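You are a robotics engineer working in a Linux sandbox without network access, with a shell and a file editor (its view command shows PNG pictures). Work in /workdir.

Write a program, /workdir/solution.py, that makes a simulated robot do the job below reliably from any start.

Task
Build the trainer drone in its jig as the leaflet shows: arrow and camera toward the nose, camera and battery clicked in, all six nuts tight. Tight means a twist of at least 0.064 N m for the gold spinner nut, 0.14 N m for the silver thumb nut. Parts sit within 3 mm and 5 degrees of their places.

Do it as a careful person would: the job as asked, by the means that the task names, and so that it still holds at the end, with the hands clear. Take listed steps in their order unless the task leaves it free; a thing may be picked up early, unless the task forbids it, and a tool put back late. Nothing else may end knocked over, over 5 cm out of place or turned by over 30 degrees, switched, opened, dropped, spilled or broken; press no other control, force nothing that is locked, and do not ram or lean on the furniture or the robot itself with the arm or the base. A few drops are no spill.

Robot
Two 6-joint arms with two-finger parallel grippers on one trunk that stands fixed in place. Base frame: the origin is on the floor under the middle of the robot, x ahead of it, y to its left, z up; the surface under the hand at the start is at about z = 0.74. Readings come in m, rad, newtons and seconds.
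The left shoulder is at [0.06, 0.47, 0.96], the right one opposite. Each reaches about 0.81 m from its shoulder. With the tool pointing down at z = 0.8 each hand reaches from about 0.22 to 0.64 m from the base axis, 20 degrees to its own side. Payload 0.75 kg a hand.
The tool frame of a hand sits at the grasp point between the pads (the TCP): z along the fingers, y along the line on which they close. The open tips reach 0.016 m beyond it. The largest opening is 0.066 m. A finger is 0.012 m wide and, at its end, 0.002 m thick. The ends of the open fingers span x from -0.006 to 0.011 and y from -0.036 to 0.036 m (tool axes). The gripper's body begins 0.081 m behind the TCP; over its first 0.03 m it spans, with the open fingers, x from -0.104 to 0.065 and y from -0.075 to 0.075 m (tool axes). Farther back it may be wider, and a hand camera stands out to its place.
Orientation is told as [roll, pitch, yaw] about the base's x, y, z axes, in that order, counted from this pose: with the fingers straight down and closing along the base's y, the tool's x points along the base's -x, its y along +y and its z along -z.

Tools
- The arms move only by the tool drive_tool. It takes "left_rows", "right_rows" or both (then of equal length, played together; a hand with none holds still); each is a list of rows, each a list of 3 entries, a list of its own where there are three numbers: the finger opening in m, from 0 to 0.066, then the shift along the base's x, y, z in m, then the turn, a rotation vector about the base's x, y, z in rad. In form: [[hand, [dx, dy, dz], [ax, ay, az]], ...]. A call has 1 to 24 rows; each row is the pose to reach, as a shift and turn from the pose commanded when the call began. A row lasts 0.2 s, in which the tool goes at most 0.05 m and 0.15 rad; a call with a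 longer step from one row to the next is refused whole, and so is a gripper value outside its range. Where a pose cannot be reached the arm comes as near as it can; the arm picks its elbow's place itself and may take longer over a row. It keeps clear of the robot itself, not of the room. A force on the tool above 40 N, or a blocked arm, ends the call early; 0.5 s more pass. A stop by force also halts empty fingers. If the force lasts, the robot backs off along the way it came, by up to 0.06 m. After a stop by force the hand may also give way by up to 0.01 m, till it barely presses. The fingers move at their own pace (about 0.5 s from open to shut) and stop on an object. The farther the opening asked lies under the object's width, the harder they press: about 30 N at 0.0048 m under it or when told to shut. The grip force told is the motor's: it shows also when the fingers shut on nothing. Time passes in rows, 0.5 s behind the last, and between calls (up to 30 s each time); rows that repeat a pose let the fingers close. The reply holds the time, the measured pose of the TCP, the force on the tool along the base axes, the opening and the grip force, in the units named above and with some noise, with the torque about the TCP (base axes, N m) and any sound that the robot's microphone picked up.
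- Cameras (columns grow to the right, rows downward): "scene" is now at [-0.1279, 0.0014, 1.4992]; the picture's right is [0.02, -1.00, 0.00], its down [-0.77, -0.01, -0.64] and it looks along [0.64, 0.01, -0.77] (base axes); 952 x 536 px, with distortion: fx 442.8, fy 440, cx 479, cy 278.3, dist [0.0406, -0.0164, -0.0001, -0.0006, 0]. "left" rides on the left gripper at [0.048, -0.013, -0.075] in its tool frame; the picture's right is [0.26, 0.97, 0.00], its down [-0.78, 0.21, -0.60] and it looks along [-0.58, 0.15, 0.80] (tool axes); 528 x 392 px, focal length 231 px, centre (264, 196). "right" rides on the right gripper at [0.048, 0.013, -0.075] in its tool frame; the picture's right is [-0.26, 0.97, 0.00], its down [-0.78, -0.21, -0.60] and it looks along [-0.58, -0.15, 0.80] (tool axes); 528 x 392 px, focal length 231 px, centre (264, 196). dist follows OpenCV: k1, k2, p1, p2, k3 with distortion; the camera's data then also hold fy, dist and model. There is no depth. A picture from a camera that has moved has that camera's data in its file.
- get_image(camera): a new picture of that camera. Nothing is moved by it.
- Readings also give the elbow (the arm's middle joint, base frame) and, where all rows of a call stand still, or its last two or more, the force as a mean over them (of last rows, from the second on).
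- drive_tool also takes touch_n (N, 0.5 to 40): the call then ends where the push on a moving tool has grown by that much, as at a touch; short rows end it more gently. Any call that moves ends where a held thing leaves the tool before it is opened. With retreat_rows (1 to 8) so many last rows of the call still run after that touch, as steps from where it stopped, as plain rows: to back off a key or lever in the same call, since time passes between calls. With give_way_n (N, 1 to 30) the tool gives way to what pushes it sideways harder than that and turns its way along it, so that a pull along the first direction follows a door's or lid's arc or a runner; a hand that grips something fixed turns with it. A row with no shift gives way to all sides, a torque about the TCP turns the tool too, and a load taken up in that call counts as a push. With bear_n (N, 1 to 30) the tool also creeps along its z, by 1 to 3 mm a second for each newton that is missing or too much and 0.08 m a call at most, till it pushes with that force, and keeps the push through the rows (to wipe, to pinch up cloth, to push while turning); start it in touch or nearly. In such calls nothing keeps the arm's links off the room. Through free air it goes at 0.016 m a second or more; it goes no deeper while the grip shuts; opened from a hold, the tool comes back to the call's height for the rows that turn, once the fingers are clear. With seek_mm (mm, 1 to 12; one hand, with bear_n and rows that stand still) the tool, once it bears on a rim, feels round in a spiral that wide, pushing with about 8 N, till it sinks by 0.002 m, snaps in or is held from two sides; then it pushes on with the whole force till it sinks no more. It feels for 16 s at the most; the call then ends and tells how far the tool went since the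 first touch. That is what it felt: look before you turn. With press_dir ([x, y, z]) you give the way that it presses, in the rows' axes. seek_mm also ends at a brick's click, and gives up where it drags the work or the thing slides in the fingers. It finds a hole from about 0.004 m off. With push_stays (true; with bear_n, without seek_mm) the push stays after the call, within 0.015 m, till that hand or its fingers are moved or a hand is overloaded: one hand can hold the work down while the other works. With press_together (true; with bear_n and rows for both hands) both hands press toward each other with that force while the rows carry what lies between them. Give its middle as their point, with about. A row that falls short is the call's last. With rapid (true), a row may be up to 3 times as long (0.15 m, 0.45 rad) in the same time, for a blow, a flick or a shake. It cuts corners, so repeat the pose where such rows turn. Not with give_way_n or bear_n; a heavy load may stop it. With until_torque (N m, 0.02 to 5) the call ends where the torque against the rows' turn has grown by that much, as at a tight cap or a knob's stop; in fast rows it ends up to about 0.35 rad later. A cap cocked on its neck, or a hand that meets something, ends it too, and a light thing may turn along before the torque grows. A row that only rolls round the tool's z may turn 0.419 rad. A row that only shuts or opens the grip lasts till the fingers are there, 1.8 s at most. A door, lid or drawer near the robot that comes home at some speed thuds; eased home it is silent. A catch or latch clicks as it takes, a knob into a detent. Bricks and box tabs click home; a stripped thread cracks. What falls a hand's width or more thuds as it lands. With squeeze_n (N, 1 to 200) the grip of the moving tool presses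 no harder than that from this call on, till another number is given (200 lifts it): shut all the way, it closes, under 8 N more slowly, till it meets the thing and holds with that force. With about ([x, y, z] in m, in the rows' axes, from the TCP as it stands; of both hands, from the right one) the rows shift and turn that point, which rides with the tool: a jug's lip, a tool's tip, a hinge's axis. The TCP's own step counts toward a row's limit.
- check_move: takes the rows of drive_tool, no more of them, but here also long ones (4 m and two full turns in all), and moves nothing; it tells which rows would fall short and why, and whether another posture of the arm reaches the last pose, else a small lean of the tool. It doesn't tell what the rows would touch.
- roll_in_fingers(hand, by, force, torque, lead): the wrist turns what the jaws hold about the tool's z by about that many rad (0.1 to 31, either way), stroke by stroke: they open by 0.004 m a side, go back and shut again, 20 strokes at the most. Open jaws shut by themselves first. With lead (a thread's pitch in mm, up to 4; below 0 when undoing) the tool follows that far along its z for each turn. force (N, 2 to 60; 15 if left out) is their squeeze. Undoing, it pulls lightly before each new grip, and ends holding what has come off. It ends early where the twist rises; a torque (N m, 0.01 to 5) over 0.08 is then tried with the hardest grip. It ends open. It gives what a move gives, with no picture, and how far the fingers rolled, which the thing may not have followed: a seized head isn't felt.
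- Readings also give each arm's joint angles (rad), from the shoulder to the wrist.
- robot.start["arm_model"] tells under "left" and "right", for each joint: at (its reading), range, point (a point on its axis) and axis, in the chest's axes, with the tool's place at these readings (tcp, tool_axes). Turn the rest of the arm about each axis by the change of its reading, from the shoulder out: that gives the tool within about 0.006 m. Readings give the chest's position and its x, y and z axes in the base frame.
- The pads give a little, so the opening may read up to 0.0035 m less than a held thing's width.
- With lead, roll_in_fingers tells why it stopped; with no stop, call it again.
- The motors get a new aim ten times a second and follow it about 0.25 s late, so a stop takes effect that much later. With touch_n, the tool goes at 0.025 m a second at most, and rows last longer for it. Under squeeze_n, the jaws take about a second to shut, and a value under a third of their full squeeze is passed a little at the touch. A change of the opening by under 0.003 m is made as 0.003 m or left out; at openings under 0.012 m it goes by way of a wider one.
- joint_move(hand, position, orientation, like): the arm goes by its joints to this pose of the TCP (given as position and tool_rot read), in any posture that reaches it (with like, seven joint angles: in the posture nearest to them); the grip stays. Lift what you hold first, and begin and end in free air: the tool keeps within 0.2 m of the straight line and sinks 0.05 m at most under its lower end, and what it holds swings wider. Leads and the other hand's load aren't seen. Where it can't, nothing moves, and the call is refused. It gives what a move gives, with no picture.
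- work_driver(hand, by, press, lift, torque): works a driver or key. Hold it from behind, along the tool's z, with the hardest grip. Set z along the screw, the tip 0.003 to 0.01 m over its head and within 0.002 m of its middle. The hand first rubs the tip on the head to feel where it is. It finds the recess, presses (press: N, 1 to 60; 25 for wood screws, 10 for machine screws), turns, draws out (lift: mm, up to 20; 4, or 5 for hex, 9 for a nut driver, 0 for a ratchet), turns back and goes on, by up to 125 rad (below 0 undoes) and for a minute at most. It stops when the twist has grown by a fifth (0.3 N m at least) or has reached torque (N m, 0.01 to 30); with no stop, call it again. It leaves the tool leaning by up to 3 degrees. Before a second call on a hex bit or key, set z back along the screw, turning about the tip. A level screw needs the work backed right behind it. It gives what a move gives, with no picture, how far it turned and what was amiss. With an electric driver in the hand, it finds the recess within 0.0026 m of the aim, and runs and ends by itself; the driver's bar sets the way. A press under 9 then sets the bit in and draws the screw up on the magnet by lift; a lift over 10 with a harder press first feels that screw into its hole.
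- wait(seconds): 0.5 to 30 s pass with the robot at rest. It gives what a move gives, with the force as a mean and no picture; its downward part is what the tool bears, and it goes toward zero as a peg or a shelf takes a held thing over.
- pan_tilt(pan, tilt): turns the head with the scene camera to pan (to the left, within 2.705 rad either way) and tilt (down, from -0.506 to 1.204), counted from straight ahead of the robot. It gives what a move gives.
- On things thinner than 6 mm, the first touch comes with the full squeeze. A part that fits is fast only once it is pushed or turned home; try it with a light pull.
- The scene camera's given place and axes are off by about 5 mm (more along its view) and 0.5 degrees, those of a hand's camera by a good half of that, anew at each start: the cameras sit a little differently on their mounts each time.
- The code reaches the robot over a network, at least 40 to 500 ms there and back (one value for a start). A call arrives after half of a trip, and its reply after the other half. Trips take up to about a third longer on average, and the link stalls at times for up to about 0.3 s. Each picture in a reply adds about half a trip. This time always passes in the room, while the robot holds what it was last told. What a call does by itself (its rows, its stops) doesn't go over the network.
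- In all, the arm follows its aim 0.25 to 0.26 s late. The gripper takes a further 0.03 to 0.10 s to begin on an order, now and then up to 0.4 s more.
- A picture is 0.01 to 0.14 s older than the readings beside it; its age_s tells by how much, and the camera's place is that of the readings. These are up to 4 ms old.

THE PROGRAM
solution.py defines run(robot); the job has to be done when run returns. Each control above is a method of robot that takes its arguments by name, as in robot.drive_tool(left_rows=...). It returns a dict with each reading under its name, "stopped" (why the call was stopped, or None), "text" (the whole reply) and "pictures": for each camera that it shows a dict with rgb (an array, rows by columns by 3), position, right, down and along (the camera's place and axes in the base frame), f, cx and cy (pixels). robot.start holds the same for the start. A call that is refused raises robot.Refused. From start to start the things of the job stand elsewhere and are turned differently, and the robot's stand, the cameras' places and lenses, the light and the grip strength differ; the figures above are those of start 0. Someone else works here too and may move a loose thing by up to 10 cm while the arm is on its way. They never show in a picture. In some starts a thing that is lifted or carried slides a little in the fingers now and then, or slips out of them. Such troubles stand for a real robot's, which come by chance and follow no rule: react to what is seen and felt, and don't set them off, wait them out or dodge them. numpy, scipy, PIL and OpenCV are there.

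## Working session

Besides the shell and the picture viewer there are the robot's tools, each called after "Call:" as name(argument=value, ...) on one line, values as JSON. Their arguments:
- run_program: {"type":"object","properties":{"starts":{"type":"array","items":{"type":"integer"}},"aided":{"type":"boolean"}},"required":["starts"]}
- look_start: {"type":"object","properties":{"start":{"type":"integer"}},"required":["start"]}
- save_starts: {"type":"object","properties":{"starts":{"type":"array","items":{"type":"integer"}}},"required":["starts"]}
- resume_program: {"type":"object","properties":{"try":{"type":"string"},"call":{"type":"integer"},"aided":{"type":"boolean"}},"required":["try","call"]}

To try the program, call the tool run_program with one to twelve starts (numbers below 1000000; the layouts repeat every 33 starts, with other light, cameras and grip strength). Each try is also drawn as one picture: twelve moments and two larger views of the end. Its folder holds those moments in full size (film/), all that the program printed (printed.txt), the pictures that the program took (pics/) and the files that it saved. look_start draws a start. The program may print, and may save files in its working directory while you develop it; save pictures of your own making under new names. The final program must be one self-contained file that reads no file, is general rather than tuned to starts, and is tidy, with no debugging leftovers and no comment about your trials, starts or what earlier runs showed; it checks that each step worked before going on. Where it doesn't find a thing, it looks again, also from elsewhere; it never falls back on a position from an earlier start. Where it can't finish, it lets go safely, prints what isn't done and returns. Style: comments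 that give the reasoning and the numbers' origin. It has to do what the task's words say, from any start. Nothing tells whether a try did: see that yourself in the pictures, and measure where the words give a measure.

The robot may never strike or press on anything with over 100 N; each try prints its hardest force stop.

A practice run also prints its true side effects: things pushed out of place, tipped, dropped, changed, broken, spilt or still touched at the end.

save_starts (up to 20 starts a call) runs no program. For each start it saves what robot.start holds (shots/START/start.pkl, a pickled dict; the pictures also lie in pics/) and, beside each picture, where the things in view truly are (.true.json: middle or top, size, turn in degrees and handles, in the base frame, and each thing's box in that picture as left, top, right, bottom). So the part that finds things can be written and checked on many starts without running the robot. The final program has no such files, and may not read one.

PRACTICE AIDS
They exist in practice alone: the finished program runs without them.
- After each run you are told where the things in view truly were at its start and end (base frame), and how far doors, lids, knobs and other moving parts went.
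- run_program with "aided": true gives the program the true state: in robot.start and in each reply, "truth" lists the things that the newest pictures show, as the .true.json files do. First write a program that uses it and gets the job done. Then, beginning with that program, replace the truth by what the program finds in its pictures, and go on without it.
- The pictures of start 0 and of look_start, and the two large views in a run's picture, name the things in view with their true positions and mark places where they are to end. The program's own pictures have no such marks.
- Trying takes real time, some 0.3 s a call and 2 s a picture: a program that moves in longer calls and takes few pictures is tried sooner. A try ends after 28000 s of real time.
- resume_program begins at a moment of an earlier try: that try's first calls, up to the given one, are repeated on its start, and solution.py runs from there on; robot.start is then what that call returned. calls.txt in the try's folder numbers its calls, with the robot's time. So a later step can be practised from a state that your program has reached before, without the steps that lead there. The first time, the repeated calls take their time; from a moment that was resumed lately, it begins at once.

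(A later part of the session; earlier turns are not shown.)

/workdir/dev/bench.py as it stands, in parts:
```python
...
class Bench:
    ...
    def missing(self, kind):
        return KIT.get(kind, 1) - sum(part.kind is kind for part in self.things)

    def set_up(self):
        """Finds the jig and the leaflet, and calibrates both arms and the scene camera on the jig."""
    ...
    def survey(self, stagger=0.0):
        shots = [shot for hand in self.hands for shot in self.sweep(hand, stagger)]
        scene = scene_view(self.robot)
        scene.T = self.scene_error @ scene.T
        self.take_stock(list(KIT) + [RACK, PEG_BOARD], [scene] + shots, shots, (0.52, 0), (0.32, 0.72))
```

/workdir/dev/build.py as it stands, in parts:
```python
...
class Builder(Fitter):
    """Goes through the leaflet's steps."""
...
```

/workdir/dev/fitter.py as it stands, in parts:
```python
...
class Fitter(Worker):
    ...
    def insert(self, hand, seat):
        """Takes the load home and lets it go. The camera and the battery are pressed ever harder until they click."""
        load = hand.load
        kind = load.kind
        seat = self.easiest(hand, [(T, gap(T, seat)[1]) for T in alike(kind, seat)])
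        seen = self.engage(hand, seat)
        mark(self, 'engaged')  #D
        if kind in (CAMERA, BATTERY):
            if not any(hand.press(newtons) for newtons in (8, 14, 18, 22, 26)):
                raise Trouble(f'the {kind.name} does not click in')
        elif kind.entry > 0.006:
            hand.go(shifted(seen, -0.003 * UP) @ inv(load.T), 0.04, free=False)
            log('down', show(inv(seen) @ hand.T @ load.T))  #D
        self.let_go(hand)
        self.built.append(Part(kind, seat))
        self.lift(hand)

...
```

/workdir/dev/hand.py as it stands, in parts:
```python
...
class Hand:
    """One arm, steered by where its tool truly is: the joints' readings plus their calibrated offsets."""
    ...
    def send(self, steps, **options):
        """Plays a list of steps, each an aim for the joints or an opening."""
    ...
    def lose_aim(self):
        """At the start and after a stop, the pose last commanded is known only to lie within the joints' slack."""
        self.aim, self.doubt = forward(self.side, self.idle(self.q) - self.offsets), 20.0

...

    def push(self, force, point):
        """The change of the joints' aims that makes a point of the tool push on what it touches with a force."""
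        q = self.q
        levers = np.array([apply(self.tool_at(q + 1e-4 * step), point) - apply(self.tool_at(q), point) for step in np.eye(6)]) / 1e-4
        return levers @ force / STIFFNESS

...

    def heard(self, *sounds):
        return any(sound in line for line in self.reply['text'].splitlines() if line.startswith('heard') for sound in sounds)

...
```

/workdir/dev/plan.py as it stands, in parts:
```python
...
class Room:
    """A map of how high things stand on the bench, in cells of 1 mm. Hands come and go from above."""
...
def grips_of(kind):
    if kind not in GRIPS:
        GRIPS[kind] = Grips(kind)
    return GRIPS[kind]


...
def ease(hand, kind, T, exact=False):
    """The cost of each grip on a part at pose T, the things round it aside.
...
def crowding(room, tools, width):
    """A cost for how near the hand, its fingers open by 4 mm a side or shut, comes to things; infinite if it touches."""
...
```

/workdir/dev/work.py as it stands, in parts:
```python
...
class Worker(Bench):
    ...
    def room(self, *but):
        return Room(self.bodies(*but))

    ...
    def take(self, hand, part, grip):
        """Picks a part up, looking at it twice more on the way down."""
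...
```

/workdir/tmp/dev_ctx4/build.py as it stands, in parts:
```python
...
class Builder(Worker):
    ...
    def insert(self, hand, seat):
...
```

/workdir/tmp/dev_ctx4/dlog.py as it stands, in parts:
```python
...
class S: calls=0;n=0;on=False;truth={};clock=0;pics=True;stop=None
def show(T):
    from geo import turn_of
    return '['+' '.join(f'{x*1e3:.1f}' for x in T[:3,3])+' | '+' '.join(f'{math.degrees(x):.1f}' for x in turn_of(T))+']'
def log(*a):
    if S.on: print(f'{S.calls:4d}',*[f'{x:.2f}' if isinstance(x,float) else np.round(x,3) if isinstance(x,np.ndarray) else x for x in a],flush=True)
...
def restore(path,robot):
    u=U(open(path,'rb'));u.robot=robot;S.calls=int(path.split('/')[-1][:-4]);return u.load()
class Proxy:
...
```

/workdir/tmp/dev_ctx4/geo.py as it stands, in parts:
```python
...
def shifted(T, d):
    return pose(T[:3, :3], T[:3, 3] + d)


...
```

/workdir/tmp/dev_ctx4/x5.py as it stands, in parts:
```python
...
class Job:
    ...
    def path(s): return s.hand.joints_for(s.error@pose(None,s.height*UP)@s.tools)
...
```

```bash
cd /workdir; cat > dev/x3.py <<'E'
from build import *
import dlog,traceback,contextlib,time,os
np.set_printoptions(precision=4,suppress=True,linewidth=200)
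def limit(troubles=6,done=99):
    n=[0]
    def stop(b,tag):
        n[0]+=tag=='trouble'
        return n[0]>=troubles or (tag=='step' and b.done>=done)
    return stop
def run(robot,resume=None,stop=None,then=None,**patch):
    dlog.S.on=True;dlog.S.stop=stop;robot=dlog.Proxy(robot)
    with contextlib.redirect_stdout(open('out.txt','w')):
        try:
            if resume:
                b=dlog.restore('/workdir/runs/'+resume,robot)
                for k in('last_seen','penalty'): b.__dict__.setdefault(k,{})
                for h in b.hands:
                    for k,v in dict(doubt=2.,held_width=None,expected=None).items(): h.__dict__.setdefault(k,v)
                b.__dict__.update(patch)
            else:
                b=Builder(robot);b.set_up();b.survey()
                log('missing',[k.name for k in KIT if b.missing(k)])
            (then or Builder.build)(b)
        except dlog.Done: pass
        except Exception: print(traceback.format_exc())
E
cat > solution.py <<'E'
import sys;sys.path.insert(0,'/workdir/dev')
import x3
def run(robot): x3.run(robot,'024_start0/marks/639.pkl',stop=x3.limit(4,16),done=11)
E
```

```text
(no output)
```

Call:
resume_program(try="024_start0", call=639, aided=true)

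```text
start 0: the program ran to its end; ended at 2056 s after 126 calls; force stops 2, the hardest at 40 N; side effects: none; picture: runs/033_start0/film.png
truly, at the start (base frame, m): bottom plate middle [0.665, -0.165, 0.767], turned -176.0 degrees; red motor arm middle [0.364, -0.246, 0.76], turned -1.0 degrees; red motor arm middle [0.363, -0.144, 0.76], turned 82.0 degrees; grey motor arm middle [0.422, -0.346, 0.76], turned 76.0 degrees; grey motor arm middle [0.367, -0.516, 0.76], turned 72.0 degrees; clamp plate middle [0.533, -0.26, 0.765], turned -58.0 degrees; autopilot board middle [0.345, -0.029, 0.748], turned -146.0 degrees; battery plate middle [0.642, -0.459, 0.751], turned -84.0 degrees; white propeller middle [0.454, 0.327, 0.764], turned 0.0 degrees; blue propeller middle [0.586, 0.329, 0.764], turned 0.0 degrees; white propeller middle [0.454, 0.191, 0.764], turned 0.0 degrees; blue propeller middle [0.573, 0.205, 0.75], turned 6.0 degrees; yellow camera middle [0.354, 0.054, 0.751], turned 157.0 degrees; silver thumb nut middle [0.408, 0.092, 0.746], turned 147.0 degrees; silver thumb nut middle [0.523, 0.429, 0.746], turned -35.0 degrees; trainer battery middle [0.323, -0.381, 0.756], turned 45.0 degrees
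truly, at the end (base frame, m): bottom plate middle [0.493, -0.05, 0.791], turned -90.0 degrees; red motor arm middle [0.453, -0.104, 0.788], turned -134.0 degrees; red motor arm middle [0.453, 0.003, 0.788], turned 133.0 degrees; grey motor arm middle [0.558, 0.001, 0.788], turned 43.0 degrees; grey motor arm middle [0.558, -0.102, 0.788], turned -44.0 degrees; clamp plate middle [0.504, -0.051, 0.787], turned -90.0 degrees; autopilot board middle [0.505, -0.051, 0.783], turned -90.0 degrees; battery plate middle [0.504, -0.051, 0.808], turned -90.0 degrees; white propeller middle [0.454, 0.327, 0.764], turned 0.0 degrees; blue propeller middle [0.586, 0.329, 0.764], turned 0.0 degrees; white propeller middle [0.454, 0.191, 0.764], turned 0.0 degrees; blue propeller middle [0.573, 0.205, 0.75], turned 6.0 degrees; yellow camera middle [0.426, -0.05, 0.781], turned -90.0 degrees; silver thumb nut middle [0.453, -0.05, 0.812], turned -9.0 degrees; trainer battery middle [0.504, -0.051, 0.822], turned 90.0 degrees; gold spinner nut middle [0.356, 0.126, 0.747], turned 30.0 degrees
```

```bash
cd /workdir; cut -c1-200 runs/033*/out.txt | grep -v settle | tail -150
```

```text
 639 MARK step clock 0 cpu 0
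 645 inspect battery [-2.6 -0.2 2.4 | 1.2 5.7 1.4] 0.04 foot -2.35 tilt 5.55 at [ 0.32  -0.381  0.757]
 645    flat 0.04 foot 2.48
 645 TROUBLE the battery is not where it should be
 645 MARK trouble clock 1795 cpu 1
 653 search battery 1 -> 0 [(array([ 0.372, -0.359,  0.755]), np.float64(0.66))]
 657 inspect battery [0.9 -0.1 -0.3 | 0.1 -0.6 0.1] 0.66 foot -1.18 tilt 0.42 at [ 0.371 -0.358  0.755]
 657    flat 0.66 foot -0.97
 657 move battery right 0.23 True [501.6 -48.2 804.5 | -0.5 -0.4 -0.7] hold [ 0.  0. 19.] lean 18.14
 659 refit [-0.4 0.7 0.8 | 0.0 -0.0 0.0] 0.72 697.80 0.71 0.66
 661 refit [-0.1 0.6 0.4 | -0.1 -0.3 0.0] 0.67 1677.63 0.66 0.66
 663 grasp miss [-1.7 1.1 -0.6 | -0.3 -0.2 -0.0]
 664 closed 34.40 of 34.50 [-1.5 0.7 -0.2 | -0.1 -0.2 -0.0]
 666 in hand [-0.1 0.2 0.3 | 0.0 0.6 0.2] 0.66 34.40
 666    slid [-0.1 0.2 0.4 | 0.1 0.6 0.2] 0.66
 666    slid [-0.1 0.2 0.3 | 0.1 0.7 0.2] 0.66
 666 MARK held clock 1834 cpu 5
 670 in hand [-0.2 0.3 0.3 | -0.1 0.5 0.2] 0.68 34.40
 670 sight [-0.2 -0.4 -0.1 | 0.4 0.0 -0.1] 0.62 2317.40 host [0.0 -0.8 -0.0 | -0.0 0.0 -0.1] 0.77 123.63
 672 in hand [-0.2 0.3 0.2 | -0.1 0.3 0.1] 0.67 34.40
 672 sight [-0.6 -0.3 -0.2 | 0.4 -0.1 -0.1] 0.57 2616.23 host [0.0 -0.8 -0.0 | -0.0 0.0 -0.2] 0.76 109.74
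 673 peck 0 [0. 0.] [ 1.4 -0.   6.5]
 674 peck 1 [-0.5  0. ] [ 1.1 -0.3  2.3]
 675 in hand [-0.2 0.3 0.2 | -0.0 0.1 0.1] 0.68 34.40
 675 sight [-0.4 0.5 -0.2 | 0.1 -0.2 0.2] 0.54 2774.36 host [-0.0 -1.1 -0.0 | 0.0 -0.0 0.0] 0.71 210.99
 675 seen [ 0.8 -0.7  2.3]
 675 MARK engaged clock 1857 cpu 6
 676 press 8 [-1.6 1.3 -0.4 | -0.4 -0.1 -0.0] [ 1.79  -3.549  7.035 -3.503  3.804  3.366] [ 0.    18.246 11.798  5.423  8.514  0.042] [-10.8 -12.4   8.1]
 678 press 14 [-1.4 0.2 0.3 | -0.2 0.2 -0.1] [ 3.199 -2.46   7.947 -6.682 -3.267  5.89 ] [ 0.    31.846 20.596  9.644 14.627  0.058] [17.3 19.9 15.5]
 680 press 18 [-0.7 0.2 0.9 | 0.1 0.2 -0.2] [ 0.705 -2.946  9.912 -3.265 -9.329  0.465] [ 0.    40.884 26.475 12.338 18.913  0.083] [13.8 13.2 15.4]
 682 STOP drive_tool stopped in row 6 (right hand): the force on the tool passed its limit at 40 N (the readings are from after the stop); the commanded pose is now the measured one
 682 TROUBLE the right hand was stopped: stopped in row 6 (right hand): the force on the tool passed its limit at 40 N (the readings are from after the stop); the commanded pose is now the measured on
 682 MARK trouble clock 1872 cpu 6
 687 in hand [-0.3 0.2 0.3 | 0.1 0.5 0.1] 0.62 34.40
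 687    slid [-0.3 0.2 0.4 | 0.2 0.3 0.1] 0.62
 688 set down [0.9 -0.6 -0.5 | -0.1 -0.5 0.1]
 694 inspect battery [2.2 -1.5 -0.6 | 0.0 -1.8 -179.7] 0.70 foot -0.97 tilt 1.12 at [ 0.33  -0.058  0.755]
 694    flat 0.69 foot -0.59
 694 move battery right 0.23 True [501.6 -48.2 804.5 | -0.7 0.7 179.3] hold [ 0.  0. 19.] lean 17.97
 696 refit [0.7 -0.6 -0.5 | -0.0 0.1 -0.1] 0.69 590.40 0.71 0.69
 698 refit [0.4 -0.2 -0.3 | 0.1 0.4 -0.0] 0.66 1574.05 0.68 0.69
 700 grasp miss [-0.1 -1.0 0.4 | 0.1 -0.1 -0.1]
 701 closed 34.40 of 34.50 [-0.3 -1.1 -0.2 | 0.5 0.0 -0.2]
 703 in hand [-1.0 0.3 -0.6 | -0.0 0.6 -0.1] 0.65 34.40
 703    slid [-1.0 0.3 -0.6 | -0.0 0.5 -0.1] 0.65
 703    slid [-1.0 0.3 -0.7 | -0.2 0.8 -0.1] 0.65
 703 MARK held clock 1920 cpu 9
 706 in hand [-1.0 0.3 -0.7 | -0.1 0.8 0.0] 0.67 34.40
 706 sight [-1.5 -0.6 -0.6 | 0.4 -0.3 0.1] 0.62 2494.01 host [0.0 -0.9 -0.0 | -0.0 0.0 -0.1] 0.73 130.14
 708 in hand [-1.0 0.3 -0.8 | -0.2 0.7 0.0] 0.68 34.40
 708 sight [-1.3 -0.6 -0.7 | 0.4 -0.2 0.1] 0.58 2716.25 host [0.1 -0.9 0.0 | -0.0 0.0 -0.1] 0.72 186.91
 709 peck 0 [0. 0.] [2.7 2.6 8.2]
 710 peck 1 [0. 0.] [ 1.7 -0.1  2.8]
 711 in hand [-1.0 0.3 -0.8 | -0.1 0.7 0.0] 0.68 34.40
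 711 sight [-0.4 0.7 -0.3 | 0.1 -0.0 0.2] 0.56 2828.90 host [0.1 -1.1 -0.0 | -0.0 0.0 0.0] 0.73 216.52
 711 seen [ 1.  -1.1  2.3]
 711 MARK engaged clock 1938 cpu 10
 712 press 8 [-0.8 1.0 -0.2 | -0.3 0.0 -0.1] [ 0.963 -2.822  5.727 -3.63   0.981  1.626] [ 0.    18.295 11.903  5.13   9.376  0.077] [-1.8 -3.6 10.8]
 714 press 14 [-1.0 1.2 0.8 | -0.1 -0.1 0.0] [-0.442 -2.472  8.041 -0.344 -2.645  1.246] [ 0.    31.96  20.796  9.051 16.195  0.125] [18.7 20.7 16.8]
 716 press 18 [-1.0 -0.2 0.8 | -0.1 0.1 -0.1] [ 1.742  0.428  3.229 -2.886 -2.517  2.171] [ 0.    41.001 26.686 11.69  20.614  0.152] [16.4 18.4 16.2]
 718 STOP drive_tool stopped in row 6 (right hand): the force on the tool passed its limit at 40 N (the readings are from after the stop); the commanded pose is now the measured one
 718 TROUBLE the right hand was stopped: stopped in row 6 (right hand): the force on the tool passed its limit at 40 N (the readings are from after the stop); the commanded pose is now the measured on
 718 MARK trouble clock 1953 cpu 10
 722 in hand [-1.1 0.3 -0.7 | -0.0 0.7 -0.2] 0.62 34.40
 722    slid [-1.1 0.3 -0.7 | -0.0 0.8 -0.2] 0.62
 723 set down [0.5 -1.5 -0.2 | -0.1 0.1 -0.2]
 729 inspect battery [0.4 -3.1 -1.0 | -0.0 0.8 179.9] 0.69 foot -1.14 tilt 0.53 at [ 0.332 -0.058  0.755]
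 729    flat 0.69 foot -0.91
 729 move battery right 0.57 True [501.6 -48.2 804.5 | -0.7 0.7 179.3] hold [15.  0. 19.] lean 17.96
 732 refit [0.9 -0.4 -0.3 | -0.0 0.0 -0.2] 0.69 622.50 0.70 0.69
 734 refit [0.5 -0.3 -0.4 | -0.0 0.1 -0.1] 0.66 1691.20 0.64 0.69
 736 grasp miss [0.6 0.2 -1.4 | -0.0 0.1 0.1]
 737 closed 34.40 of 34.50 [0.6 0.1 -1.3 | 0.0 0.0 0.1]
 739 in hand [-0.3 0.2 -0.4 | -0.1 0.1 -0.2] 0.61 34.40
 739    slid [-0.3 0.2 -0.3 | -0.2 0.7 -0.3] 0.61
 739    slid [-0.3 0.2 -0.4 | -0.3 0.2 -0.3] 0.61
 739 MARK held clock 1995 cpu 13
 742 in hand [-0.4 0.2 -0.4 | 0.1 0.1 -0.1] 0.65 34.40
 742 sight [-1.2 -0.2 -0.5 | 0.3 -0.1 0.1] 0.60 2023.30 host [0.0 -1.2 0.0 | 0.0 0.0 0.0] 0.65 144.38
 744 in hand [-0.4 0.2 -0.4 | 0.1 0.1 -0.1] 0.66 34.40
 744 sight [-1.6 -0.2 -0.5 | 0.3 -0.3 0.1] 0.59 2071.63 host [-0.0 -1.3 0.0 | 0.0 0.0 0.1] 0.56 153.26
 745 peck 0 [0. 0.] [1.5 0.3 2.5]
 746 in hand [-0.4 0.2 -0.6 | 0.1 0.0 -0.1] 0.68 34.40
 746 sight [-0.5 0.8 -0.7 | -0.0 0.1 0.2] 0.57 2016.77 host [-0.0 -1.0 -0.0 | 0.0 0.0 0.1] 0.59 154.17
 746 seen [ 0.6 -0.8  2.9]
 746 MARK engaged clock 2012 cpu 14
 747 press 8 [-0.6 0.9 0.3 | -0.2 0.0 -0.0] [ 0.305 -1.898  5.362 -2.441 -0.974  1.598] [ 0.    17.951 11.722  5.472  8.606  0.061] [0.3 0.  9.4]
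 749 SOUND heard: snap
 749 press 14 [-1.6 1.1 1.3 | -0.2 -0.0 0.0] [ 0.769 -1.716  9.31  -2.657 -3.872  4.236] [ 0.    31.392 20.496  9.651 14.939  0.101] [14.4 16.1 16.3]
 756 PLACED battery [0.4 0.8 1.0 | -0.1 -0.0 0.4] 0.57 free [0.2 0.7 1.9 | -1.1 0.5 -0.1] 0.62
 756 MARK step clock 2033 cpu 15
 765 inspect blue propeller [1.1 -2.0 -0.0 | 2.3 -0.3 119.9] 0.71 foot 4.12 tilt 0.80 at [0.556 0.205 0.748]
 765    flat 0.70 foot 4.11
 765 TROUBLE no hand gets at the blue propeller
 765 MARK trouble clock 2056 cpu 17
```

```bash
cd /workdir; python - <<'E'
import re
t=open('runs/033_start0/replies.txt').read().split('--- ')
for b in t:
    if b[:3] in ('674','676','677','678','679','680','682','749','750'): print(b[:3],' | '.join(l for l in b.split('\n')[1:] if l.startswith(('right_joint','right_wrist','right_ft','right_pos','heard','stopped')))[:330])
print([b for b in t if b[:3]=='682'][0][:900])
E
```

```text
674 right_position: [0.4932, -0.0389, 0.8411] | right_wrist_force: [5.6, 7.1, 10.7] | right_ft_torque: [-0.5, 0.39, -0.07] | right_joint angles: [0.873, 0.881, 0.0, 0.953, -0.316, 1.066, -2.185]
676 right_position: [0.4916, -0.0402, 0.8409] | right_wrist_force: [-10.8, -12.4, 8.1] | right_ft_torque: [0.44, -0.52, 0.26] | right_joint angles: [0.873, 0.876, 0.0, 0.962, -0.319, 1.07, -2.182]
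677 right_position: [0.4923, -0.0401, 0.8413] | right_wrist_force: [-3.7, -3.6, -0.7] | right_ft_torque: [-0.33, 0.06, -0.08] | right_joint angles: [0.873, 0.876, 0.0, 0.962, -0.319, 1.066, -2.183]
678 right_position: [0.491, -0.0402, 0.8406] | right_wrist_force: [17.3, 19.9, 15.5] | right_ft_torque: [-0.05, 0.11, -0.08] | right_joint angles: [0.876, 0.873, 0.0, 0.972, -0.33, 1.061, -2.175]
679 right_position: [0.4912, -0.0403, 0.8416] | right_wrist_force: [-8.7, -11.5, -4.5] | right_ft_torque: [0.38, -0.2, 0.13] | right_joint angles: [0.874, 0.871, 0.0, 0.972, -0.321, 1.061, -2.18]
680 right_position: [0.4908, -0.0405, 0.8406] | right_wrist_force: [13.8, 13.2, 15.4] | right_ft_torque: [0.55, -0.36, 0.06] | right_joint angles: [0.874, 0.867, 0.0, 0.983, -0.326, 1.051, -2.178]
682 right_position: [0.4907, -0.0409, 0.8414] | right_wrist_force: [-8.6, -10.0, -1.3] | right_ft_torque: [0.25, -0.23, 0.1] | right_joint angles: [0.876, 0.862, 0.0, 0.991, -0.333, 1.044, -2.173] | stopped in row 6 (right hand): the force on the tool passed its limit at 40 N (the readings are from after the stop); the commanded pos
749 right_position: [0.4777, -0.0399, 0.8403] | right_wrist_force: [14.4, 16.1, 16.3] | right_ft_torque: [0.09, 0.19, 0.05] | right_joint angles: [0.894, 0.829, 0.0, 1.059, -0.335, 1.014, -2.143] | heard: snap
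750 right_position: [0.4778, -0.04, 0.841] | right_wrist_force: [-8.7, -11.3, -5.1] | right_ft_torque: [0.19, -0.3, 0.07] | right_joint angles: [0.892, 0.829, 0.0, 1.058, -0.333, 1.016, -2.145]
682 drive_tool {}
clock: 1872.1
left_position: [0.2774, 0.4618, 0.996]
left_tool_rot: [-0.047, -0.03, -0.295]
left_wrist_force: [0.2, -0.1, 0.2]
left_ft_torque: [0.01, -0.02, 0.0]
left_width: 0.0538
left_grip_force: 0.0
left_joint angles: [-0.012, -0.457, 0.0, 2.231, 0.056, 1.356, -0.319]
left_elbow: [-0.0189, 0.4688, 1.2551]
right_position: [0.4907, -0.0409, 0.8414]
right_tool_rot: [0.0, 0.389, -3.1]
right_wrist_force: [-8.6, -10.0, -1.3]
right_ft_torque: [0.25, -0.23, 0.1]
right_width: 0.0344
right_grip_force: 29.6
right_joint angles: [0.876, 0.862, 0.0, 0.991, -0.333, 1.044, -2.173]
right_elbow: [0.2302, -0.2652, 1.11]
right joints allow a turn about the tool's z of: [5.236, -0.873]
chest position: [-0.0002, 0.0, 0.96]
chest axes: [[1.0, 0.0, 0.0], [0.0, 1.0, 0.0], [0.0, 0.0, 1.0]]
head pan, tilt: [0.0, 0.901]
stops so far: 3, the hardest at 40 N
stopped in row 6 (right hand): the for
```

```bash
cd /workdir; cat > dev/x8.py <<'E'
from build import *
import dlog
def press(self,newtons,point=PAD):
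    s=self.side;T0=self.T;q0=self.q
    for F in (6,9,12,15,18,21,24,27):
        self.take(self.robot.drive_tool(**{s+'_rows':[[self.opening,[0,0,0],[0,0,0]]]*12},bear_n=F,press_dir=[0,0,-1]))
        log('bear',F,(self.T[:3,3]-T0[:3,3])*1e3,(self.q-q0)*1e3,np.array(self.reply[s+'_wrist_force']),self.reply['clock'],self.reply['text'].split('stops so far')[-1][:400])
        if self.heard('snap','click'): break
    for k in range(2):
        self.take(self.robot.wait(seconds=1));log('wait',(self.T[:3,3]-T0[:3,3])*1e3,(self.q-q0)*1e3,np.array(self.reply[s+'_wrist_force']))
    self.lose_aim()
    return True
Hand.press=press
E
cat > solution.py <<'E'
import sys;sys.path.insert(0,'/workdir/dev')
import x3,x8
def run(robot): x3.run(robot,'024_start0/marks/639.pkl',stop=x3.limit(3,12),done=11)
E
```

```text
(no output)
```

Call:
resume_program(try="024_start0", call=639)

```text
start 0: the program ran to its end; ended at 1883 s after 46 calls; force stops 0; side effects: none; picture: runs/034_start0/film.png
truly, at the start (base frame, m): bottom plate middle [0.665, -0.165, 0.767], turned -176.0 degrees; red motor arm middle [0.364, -0.246, 0.76], turned -1.0 degrees; red motor arm middle [0.363, -0.144, 0.76], turned 82.0 degrees; grey motor arm middle [0.422, -0.346, 0.76], turned 76.0 degrees; grey motor arm middle [0.367, -0.516, 0.76], turned 72.0 degrees; clamp plate middle [0.533, -0.26, 0.765], turned -58.0 degrees; autopilot board middle [0.345, -0.029, 0.748], turned -146.0 degrees; battery plate middle [0.642, -0.459, 0.751], turned -84.0 degrees; white propeller middle [0.454, 0.327, 0.764], turned 0.0 degrees; blue propeller middle [0.586, 0.329, 0.764], turned 0.0 degrees; white propeller middle [0.454, 0.191, 0.764], turned 0.0 degrees; blue propeller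 middle [0.573, 0.205, 0.75], turned 6.0 degrees; yellow camera middle [0.354, 0.054, 0.751], turned 157.0 degrees; silver thumb nut middle [0.408, 0.092, 0.746], turned 147.0 degrees; silver thumb nut middle [0.523, 0.429, 0.746], turned -35.0 degrees; trainer battery middle [0.323, -0.381, 0.756], turned 45.0 degrees
truly, at the end (base frame, m): bottom plate middle [0.494, -0.05, 0.791], turned -90.0 degrees; red motor arm middle [0.454, -0.103, 0.788], turned -133.0 degrees; red motor arm middle [0.454, 0.004, 0.788], turned 134.0 degrees; grey motor arm middle [0.559, 0.002, 0.788], turned 43.0 degrees; grey motor arm middle [0.559, -0.102, 0.788], turned -44.0 degrees; clamp plate middle [0.505, -0.05, 0.787], turned -90.0 degrees; battery plate middle [0.505, -0.05, 0.808], turned -90.0 degrees; white propeller middle [0.454, 0.327, 0.764], turned 0.0 degrees; blue propeller middle [0.586, 0.329, 0.764], turned 0.0 degrees; white propeller middle [0.454, 0.191, 0.764], turned 0.0 degrees; blue propeller middle [0.573, 0.205, 0.75], turned 6.0 degrees; yellow camera middle [0.427, -0.05, 0.781], turned -90.0 degrees; silver thumb nut middle [0.558, -0.05, 0.813], turned -129.0 degrees; silver thumb nut middle [0.454, -0.05, 0.812], turned -9.0 degrees; trainer battery middle [0.505, -0.05, 0.822], turned -90.0 degrees; gold spinner nut middle [0.356, 0.126, 0.747], turned 30.0 degrees
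```

```bash
cd /workdir; cut -c1-420 runs/034*/out.txt | grep -v settle | sed -n '/MARK held/,$p'
```

```text
 664 MARK held clock 1832 cpu 5
 668 in hand [-0.2 0.3 0.2 | -0.1 0.6 0.2] 0.68 34.40
 668 sight [-0.5 -0.7 -0.1 | 0.4 0.1 -0.0] 0.61 2476.38 host [0.1 -0.7 -0.0 | -0.0 0.0 -0.2] 0.69 172.74
 670 in hand [-0.3 0.3 0.1 | -0.1 0.4 0.2] 0.70 34.40
 670 sight [-0.4 -0.4 -0.2 | 0.4 -0.1 -0.1] 0.60 2611.08 host [0.1 -0.7 -0.0 | -0.0 0.0 -0.3] 0.70 172.74
 671 peck 0 [0. 0.] [2.1 2.2 7.6]
 672 peck 1 [0. 0.] [ 0.9 -1.   2.3]
 673 in hand [-0.2 0.3 0.1 | -0.1 0.5 0.2] 0.68 34.40
 673 sight [-0.2 -0.1 -0.3 | 0.3 -0.0 -0.0] 0.57 2738.79 host [0.1 -1.0 -0.0 | -0.0 0.0 -0.0] 0.74 186.44
 673 seen [ 0.8 -1.   2.3]
 673 MARK engaged clock 1853 cpu 6
 674 bear 6 [ 0.024  0.078 -0.017] [ 0.434 -1.103  2.629 -1.725 -3.066 -0.247] [-3.7 -2.6  9.7] 1856.50 : 2, the hardest at 40 N
 675 bear 9 [ 0.15   0.255 -0.234] [ 0.846 -1.308  4.217 -3.425 -6.005 -0.558] [-5.6 -3.1 12.4] 1859.70 : 2, the hardest at 40 N
 676 bear 12 [ 0.171  0.531 -0.349] [ 1.838 -0.659  3.809 -5.991 -6.576  0.725] [-7.5 -6.4 14.9] 1862.80 : 2, the hardest at 40 N
 677 SOUND heard: snap
 677 bear 15 [-0.304  0.7   -1.449] [ 3.209  0.071  6.443 -8.414 -9.203  1.282] [-5.4 -1.6 16.7] 1865.80 : 2, the hardest at 40 N
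 678 wait [-0.304  0.7   -1.449] [ 3.209  0.071  6.443 -8.414 -9.203  1.282] [-6.4 -4.2 19.1]
 679 wait [-0.195  0.689 -1.457] [  3.319  -0.111   7.05   -9.451 -10.151   1.998] [-7.5 -4.  18.4]
 685 PLACED battery [-0.4 -0.6 0.8 | 0.1 -0.0 0.1] 0.59 free [0.1 -0.5 1.5 | 0.9 -1.0 -0.4] 0.63
 685 MARK step clock 1883 cpu 7
```

```bash
cd /workdir; cat > tmp/rp.py <<'E'
import sys,glob
run=glob.glob('runs/'+sys.argv[1]+'*')[0];side=sys.argv[2];a,b=map(int,sys.argv[3].split('-'))
keys=[side+'_'+k for k in (sys.argv[4].split(',') if len(sys.argv)>4 else('pos','wrist','width'))]
for blk in open(run+'/replies.txt').read().split('--- ')[1:]:
    L=blk.split('\n');n=int(L[0].split()[0])
    if a<=n<=b: print(L[0][:60],'|',' '.join(l.split(': ',1)[1] for l in L if l.startswith(tuple(keys))),[l[:150] for l in L[1:] if not l.startswith(('left','right','clock','chest','head pan','stops so')) and l])
E
python tmp/rp.py 034 right 672-683
```

```text
672 drive_tool {} | [0.4943, -0.0398, 0.841] [-3.9, -3.1, 8.5] 0.0344 []
674 drive_tool {'bear_n': 6, 'press_dir': [0, 0, -1]} | [0.4943, -0.0397, 0.841] [-3.7, -2.6, 9.7] 0.0344 []
675 drive_tool {'bear_n': 9, 'press_dir': [0, 0, -1]} | [0.4944, -0.0395, 0.8408] [-5.6, -3.1, 12.4] 0.0344 []
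676 drive_tool {'bear_n': 12, 'press_dir': [0, 0, -1]} | [0.4944, -0.0392, 0.8407] [-7.5, -6.4, 14.9] 0.0344 []
677 drive_tool {'bear_n': 15, 'press_dir': [0, 0, -1]} | [0.4939, -0.039, 0.8396] [-5.4, -1.6, 16.7] 0.0344 ['heard: snap']
678 wait {'seconds': 1} | [0.4939, -0.039, 0.8396] [-6.4, -4.2, 19.1] 0.0344 []
679 wait {'seconds': 1} | [0.494, -0.039, 0.8396] [-7.5, -4.0, 18.4] 0.0344 []
680 drive_tool {} | [0.4938, -0.0389, 0.8247] [3.4, 5.9, 4.3] 0.0465 []
681 drive_tool {} | [0.491, -0.0437, 0.8442] [-0.4, 1.1, -7.5] 0.0465 []
682 drive_tool {} | [0.5367, -0.0535, 0.8987] [-8.3, -7.0, 1.8] 0.0661 []
```

```bash
cd /workdir; python - <<'E'
import re
p='dev/hand.py';s=open(p).read()
a=s.index('    def push(self');b=s.index('    def heard(')
s=s[:a]+'''    def bear(self, newtons):
        """Presses straight down with a force for some three seconds. Returns whether something clicked."""
        try:
            self.send([self.opening] * 12, bear_n=newtons, press_dir=[0, 0, -1])
        except Stopped:
            if not self.heard('snap', 'click'):
                raise
        log('bear', newtons, self.T[:3, 3] * 1e3, np.array(self.reply[self.side + '_wrist_force']))  #D
        self.lose_aim()
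        return self.heard('snap', 'click')

'''+s[b:]
s=re.sub(r'# The torque of each joint.*\nSTIFFNESS.*\n','',s)
open(p,'w').write(s)
p='dev/fitter.py';s=open(p).read()
s=s.replace('''            if not any(hand.press(newtons) for newtons in (8, 14, 18, 22, 26)):
                raise''','''            clicked = any(hand.bear(newtons) for newtons in (12, 16, 20, 24, 28))
            hand.bear(1)
            if not clicked:
                raise''')
open(p,'w').write(s)
E
cat > tmp/t34.py <<'E'
import sys;sys.path.insert(0,'dev')
from build import *
import dlog
np.set_printoptions(precision=2,suppress=True,linewidth=200)
b=dlog.restore('runs/033_start0/marks/765.pkl',None)
p=[p for p in b.loose if p.kind is BLUE_PROP and p.inspected][0]
pb=[f for f in b.fixtures if f.kind is PEG_BOARD][0]
print(show(p.T),show(pb.T),show(inv(pb.T)@p.T),pb.match)
G=grips_of(p.kind)
for dz in(0,2):
  T=shifted(p.T,dz*MM*UP)
  for h in b.hands:
    e=ease(h,p.kind,T);k=np.flatnonzero(np.isfinite(e))
    print(dz,h.side,len(k),len(e))
    for name,room in(('all',b.room(p)),('no board',b.room(p,pb)),('board only',Room([pb.body]))):
        c=crowding(room,T@G.T[k],G.width[k]);print('  ',name,np.isfinite(c).sum(),(e[k]+c).min(initial=99))
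E
python tmp/t34.py; python tmp/nv.py 033 2 2 'inspect-blue*'
```

```text
[556.2 204.6 744.1 | 0.2 0.1 124.8] [501.8 262.9 738.3 | -0.4 1.1 89.4] [-57.7 -54.9 5.3 | -0.5 -0.9 35.5] 0.6865803265319378
0 left 108 162
   all 0 99.0
   no board 89 0.09996334398382803
   board only 0 99.0
0 right 0 162
   all 0 99.0
   no board 0 99.0
   board only 0 99.0
2 left 108 162
   all 0 99.0
   no board 93 0.09996334398382803
   board only 0 99.0
2 right 0 162
   all 0 99.0
   no board 0 99.0
   board only 0 99.0
2
```

View /workdir/tmp/m.png

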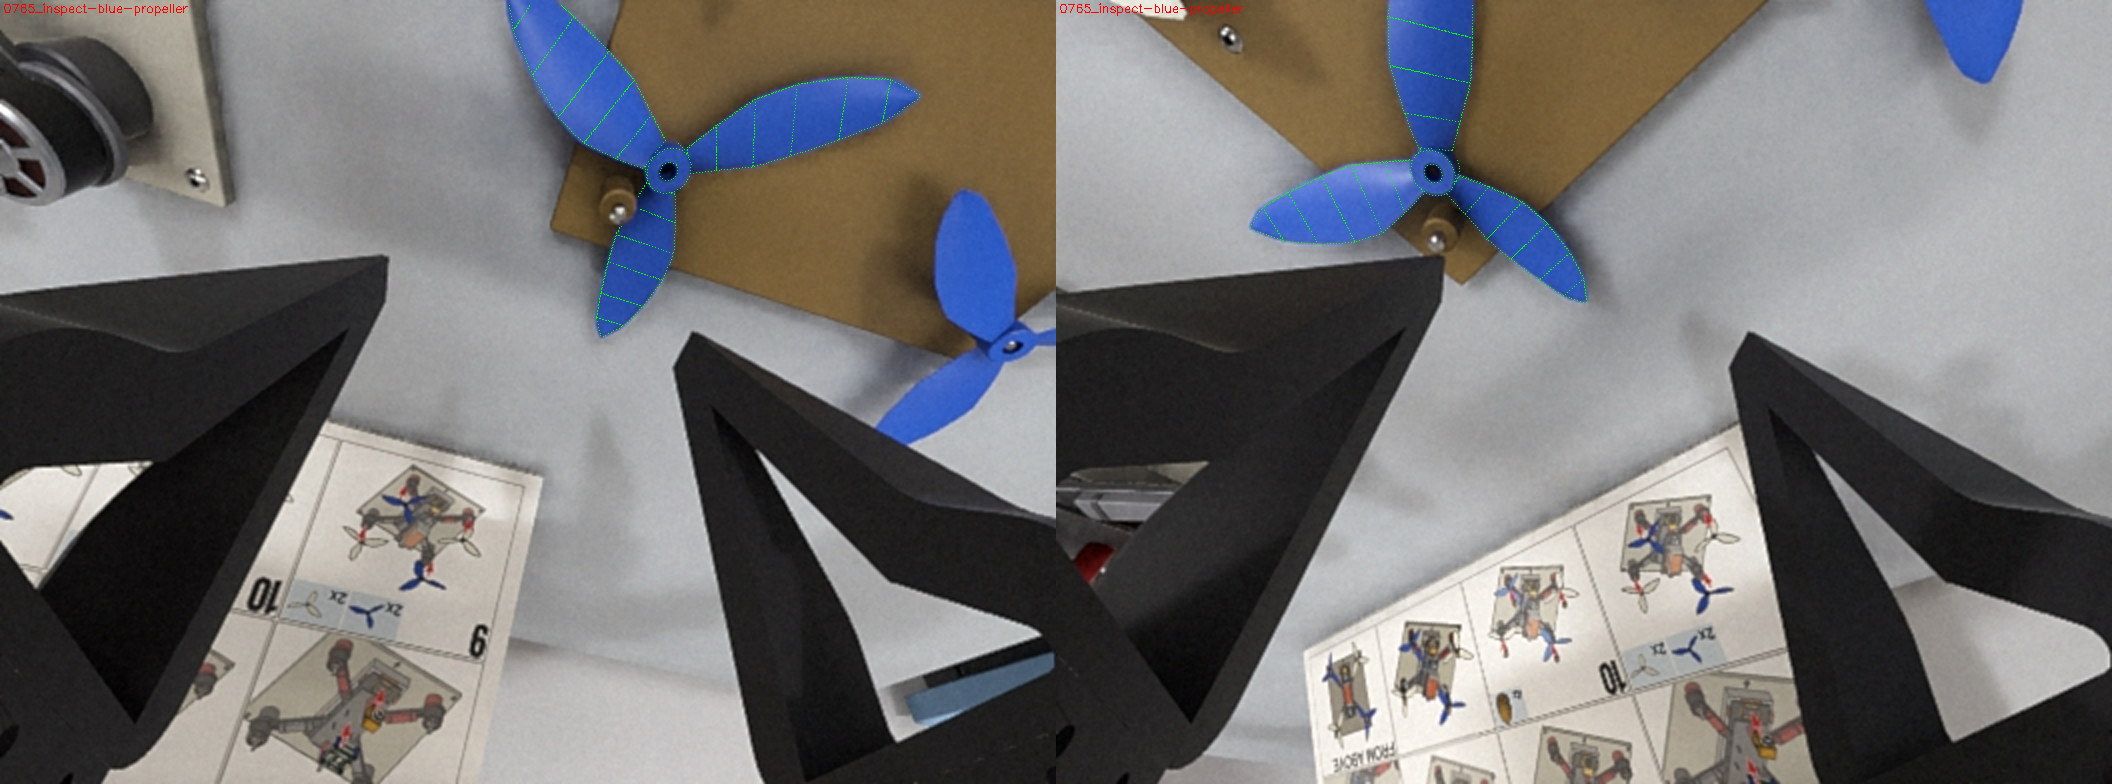

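```bash
cd /workdir; sed -n 1,81p dev/x7.py | cut -c1-220 | head -60; grep -h -i -E "closed|in hand|try|grip" runs/02[5-9]*/out.txt | cut -c1-140 | head -40
```

```text
from screw import *
from x5 import put,drop,fetch
import dlog
def tilt(hand): 
    t=truth('prop',hand.T,.07);return t and (round(t[0][0]+t[0][1],3)/2,t[1],t[2])
def held(hand,kind,T0):
    shot=hand.look();note('held',shot.bare(hand.mount),[(kind.shape,T0)],[(shot.fingers,np.eye(4))]);t=tilt(hand)
    return f'| w {hand.width*1e3:.1f} '+(f'z {t[0]*1e3-740:.0f} yaw {t[1]:.0f} tilt {t[2]}' if t else '')
def hub(lean,e,z0,phi):
    def poses(s):
      l=math.radians(lean)
      for k in range(3):
        for f in (1,-1):
          t=rot_z(k*2*math.pi/3+s*math.radians(phi))[:,1]*s;Z=t*math.sin(l)-UP*math.cos(l);E=t*math.cos(l)+UP*math.sin(l);R=np.column_stack([f*E,np.cross(Z,f*E),Z])
          yield pose(R,(UP*z0+(e-5)*E)*MM-R@(np.array([3.2,0,16])*MM))
    return f'hub {lean} {e} {z0} {phi}',poses,.018
def blade(r,roll,deep):
    def poses(s):
      for k in range(3):
        for f in (0,math.pi):
          R=rot_z(k*2*math.pi/3)@rot_x(math.radians(roll)*s)@DOWN@rot_z(f);yield pose(R,rot_z(k*2*math.pi/3)@np.array([r,1.5*s,4.3])*MM-R@np.array([3,0,16-deep])*MM)
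    return f'blade {r} {roll} {deep}',poses,.028
def grab(b,hand,part,way,squeeze):
    name,poses,opening=way;kind=part.kind;s=1 if kind is BLUE_PROP else -1;b.inspect(hand,part)
    z=min((0,.006,.02),key=lambda z:abs(z-part.foot));part.T=slid(part.T,kind,type('V',(),dict(eye=(hand.T@hand.mount)[:3,3])),z-part.foot);first=part.T;room=b.room(part)
    H=min(poses(s),key=lambda H:float(strain(hand,(part.T@H)[None])[0])+(1-unit(H[:3,:3]@(hand.mount[:3,3]-PAD))[2])+float(crowding(room,(shifted(part.T,.006*UP)@H)[None],np.array([.012]))[0]>2)+.2*(apply(inv(H),(0,0,0))
    hand.opening=opening+.006;b.travel(hand,shifted(part.T@H,.025*UP))
    for h in (.007,0):
        shot=hand.look();part.T,m,_=fit([shot],kind.shape,part.T,b.around(part),[1.5*MM,1.5*MM,.05*MM,.003,.003,.03],(5,3,2),prior=first)
        hand.opening=opening;hand.go(shifted(part.T@H,h*UP),.04,free=h>0)
    if (inv(part.T@H)@hand.T)[2,3]<-.002: hand.go(part.T@H,.03,free=False)
    out=[f'{name} sq {squeeze} z {z*1e3:.0f} miss',show(inv(part.T@H)@hand.T).split('|')[0],held(hand,kind,inv(hand.T)@part.T)]
    hand.send([squeeze]*4,squeeze_n=200);T=inv(hand.T)@part.T;out.append(held(hand,kind,T));b.loose.remove(part);hand.load=Part(kind,T)
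    hand.go(shifted(hand.T,.03*UP),.06,free=False);out.append(held(hand,kind,T));return out
spots=[(.31,.0),(.31,.4),(.45,.52),(.32,.56)]
def sweep(b,V):
    hand=b.hands[0];b.rest(b.hands[1:]);P=[p for p in b.loose if p.kind in(BLUE_PROP,WHITE_PROP)];P.sort(key=lambda p:p.middle[0]+p.middle[1]*.1)
    part=None;P=[p for p in P if p.middle[0]>.4 and p.middle[1]<.4]
    for way,squeeze in V:
        if part is None:
            if not P: break
            part=P.pop(0);spot=pose(None,(*spots.pop(0),TABLE))
        kind=part.kind
        try:
            out=grab(b,hand,part,way,squeeze)
            if hand.width>squeeze+.0015:
                L=hand.load.T;goal=min((spot@pose(rot_z(a)) for a in np.arange(0,6.28,.2)),key=lambda G:strain(hand,(G@inv(L))[None])[0]+.1*gap(G@inv(L),hand.T)[1])
                b.travel(hand,shifted(goal,.02*UP)@inv(L));hand.take(b.robot.wait(seconds=6));out.append(held(hand,kind,L));hand.go(shifted(goal,.002*UP)@inv(L),.04,free=False)
            else: hand.go(shifted(hand.T,-.025*UP),free=False)
        except Trouble as t: out.append(str(t))
        log('TEST',*out);b.let_go(hand);at=apply(hand.T,PAD);hand.go(shifted(hand.T,.06*UP));hand.opening=WIDEST
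        if part in b.loose: b.loose.remove(part)
        shots=b.overlook(hand,at*(1,1,0)+TABLE*UP,.25);n=len(b.loose);b.take_stock([kind],shots,shots,at[:2],.12);part=b.loose[-1] if len(b.loose)>n else None
def props(b):
    sweep(b,[(hub(0,1.5,2.5,-5),10),(hub(0,1.5,2.5,-5),10),(hub(0,1.5,2.5,-5),200),(hub(0,3,2.5,-5),10),(hub(0,3,2.5,-5),200),(hub(-20,1,2.5,-5),10),(hub(-20,1,2.5,-5),200),(hub(10,1.5,2.5,-5),200),(hub(0,1.5,1,-15),200)
      (blade(49,5,5),10),(blade(49,5,5),200),(blade(40,8,5),10),(blade(40,8,5),200),(blade(29,12,5),10),(blade(29,12,5),200)])
def leaned(r,roll,lean):
    def poses(s):
      l=math.radians(lean)
      for k in range(3):
 659 closed 34.40 of 34.50 [-0.2 -0.2 -0.7 | -0.1 0.2 -0.3]
 661 in hand [-0.1 0.2 -0.5 | 0.0 0.9 -0.0] 0.67 34.40
 665 in hand [-0.1 0.3 -0.5 | -0.1 0.8 -0.0] 0.67 34.40
 667 in hand [-0.1 0.3 -0.7 | -0.1 0.6 -0.1] 0.68 34.40
 669 in hand [-0.1 0.3 -0.6 | -0.1 0.7 -0.1] 0.69 34.40
 674 in hand [-0.0 0.3 -0.7 | -0.0 1.8 -0.1] 0.67 34.40
 695 closed 0.00 of 13.00 [2.8 1.6 -1.4 | 0.0 0.4 0.4]
 697 in hand [-0.7 0.2 -0.9 | -0.2 0.0 1.1] 0.12 0.00
 700 in hand [-0.8 -0.0 -0.5 | -0.0 -0.0 0.5] 0.04 0.00
 702 in hand [-0.3 0.1 -0.1 | -0.1 -0.0 0.5] 0.04 0.00
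 704 in hand [-0.3 0.1 -0.2 | -0.0 -0.0 0.0] 0.04 0.00
 724 closed 12.60 of 13.00 [0.8 2.2 -0.5 | -0.0 -0.2 -0.1]
 726 in hand [0.8 0.5 -0.0 | 0.1 -0.7 -1.9] 0.22 12.30
 728 in hand [0.1 -0.1 0.6 | 0.0 0.0 -0.0] 0.28 12.30
 745 closed 0.00 of 13.00 [3.4 1.7 -2.9 | -0.3 0.9 0.1]
 747 in hand [0.2 -0.1 -0.2 | -0.0 -0.0 1.0] 0.14 0.00
 752 in hand [0.2 -0.2 0.1 | 0.0 -0.0 -0.3] 0.06 0.00
 754 in hand [-0.4 0.1 -0.0 | -0.0 -0.0 0.0] 0.04 0.00
 756 in hand [0.3 0.2 0.3 | -0.0 0.0 0.1] 0.07 0.00
 790 closed 12.00 of 13.00 [-0.5 1.0 -0.8 | -0.1 0.0 -0.0]
 792 in hand [-0.4 -0.9 -1.3 | 0.0 -0.4 -0.1] 0.27 12.00
 795 in hand [-0.1 -0.1 -0.3 | 0.1 -0.1 -0.2] 0.38 11.80
 797 in hand [-0.0 -0.1 -0.4 | 0.0 -0.3 -0.3] 0.37 11.80
 802 in hand [-0.1 -0.1 -0.4 | -0.0 -0.1 -0.4] 0.38 11.80
 807 in hand [-0.1 -0.0 -0.6 | 0.2 -0.0 -1.0] 0.37 11.80
 812 in hand [-0.0 -0.1 -0.9 | 0.6 0.3 -1.2] 0.38 11.50
 817 in hand [0.0 -0.1 -1.0 | 0.5 0.6 -1.5] 0.38 11.50
 822 in hand [-0.1 -0.1 -0.7 | 0.4 0.4 -1.7] 0.38 11.50
 827 in hand [-0.5 -0.1 0.0 | 0.2 0.5 -2.0] 0.38 11.50
 846 closed 0.30 of 13.00 [0.9 -3.0 -5.0 | 0.7 0.1 -0.1]
 848 in hand [-0.7 -0.2 -0.5 | 0.1 -0.1 -2.0] 0.19 0.00
 853 in hand [0.3 0.1 1.3 | 0.1 -0.0 -0.6] 0.14 0.00
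 855 in hand [1.0 0.2 0.8 | 0.1 -0.3 -0.1] 0.14 0.00
 858 in hand [-0.4 -0.2 0.2 | 0.1 0.0 -0.7] 0.13 0.00
 654   closed [-1.1 -1.8 1.0 | -28.1 -14.2 -0.4] 0.17 w 0.00 3.90 ([0.734, 0.762], 12.0, 11)
 670   closed [0.5 -0.6 0.7 | 27.8 11.1 0.0] 0.23 w 3.40 29.70 ([0.737, 0.819], 9.0, 49)
 654   closed [-0.9 2.6 1.9 | -21.0 8.5 -2.4] 0.18 w 10.90 9.40 ([0.759, 0.768], -23.0, 1)
 674   closed [-2.2 0.5 -0.2 | 5.0 -6.8 2.3] 0.73 w 0.00 23.90 ([0.731, 0.757], -88.0, 8)
 690   closed [-1.2 2.4 1.9 | -13.3 8.4 -1.8] 0.17 w 11.20 8.50 ([0.75, 0.775], -21.0, 7)
```

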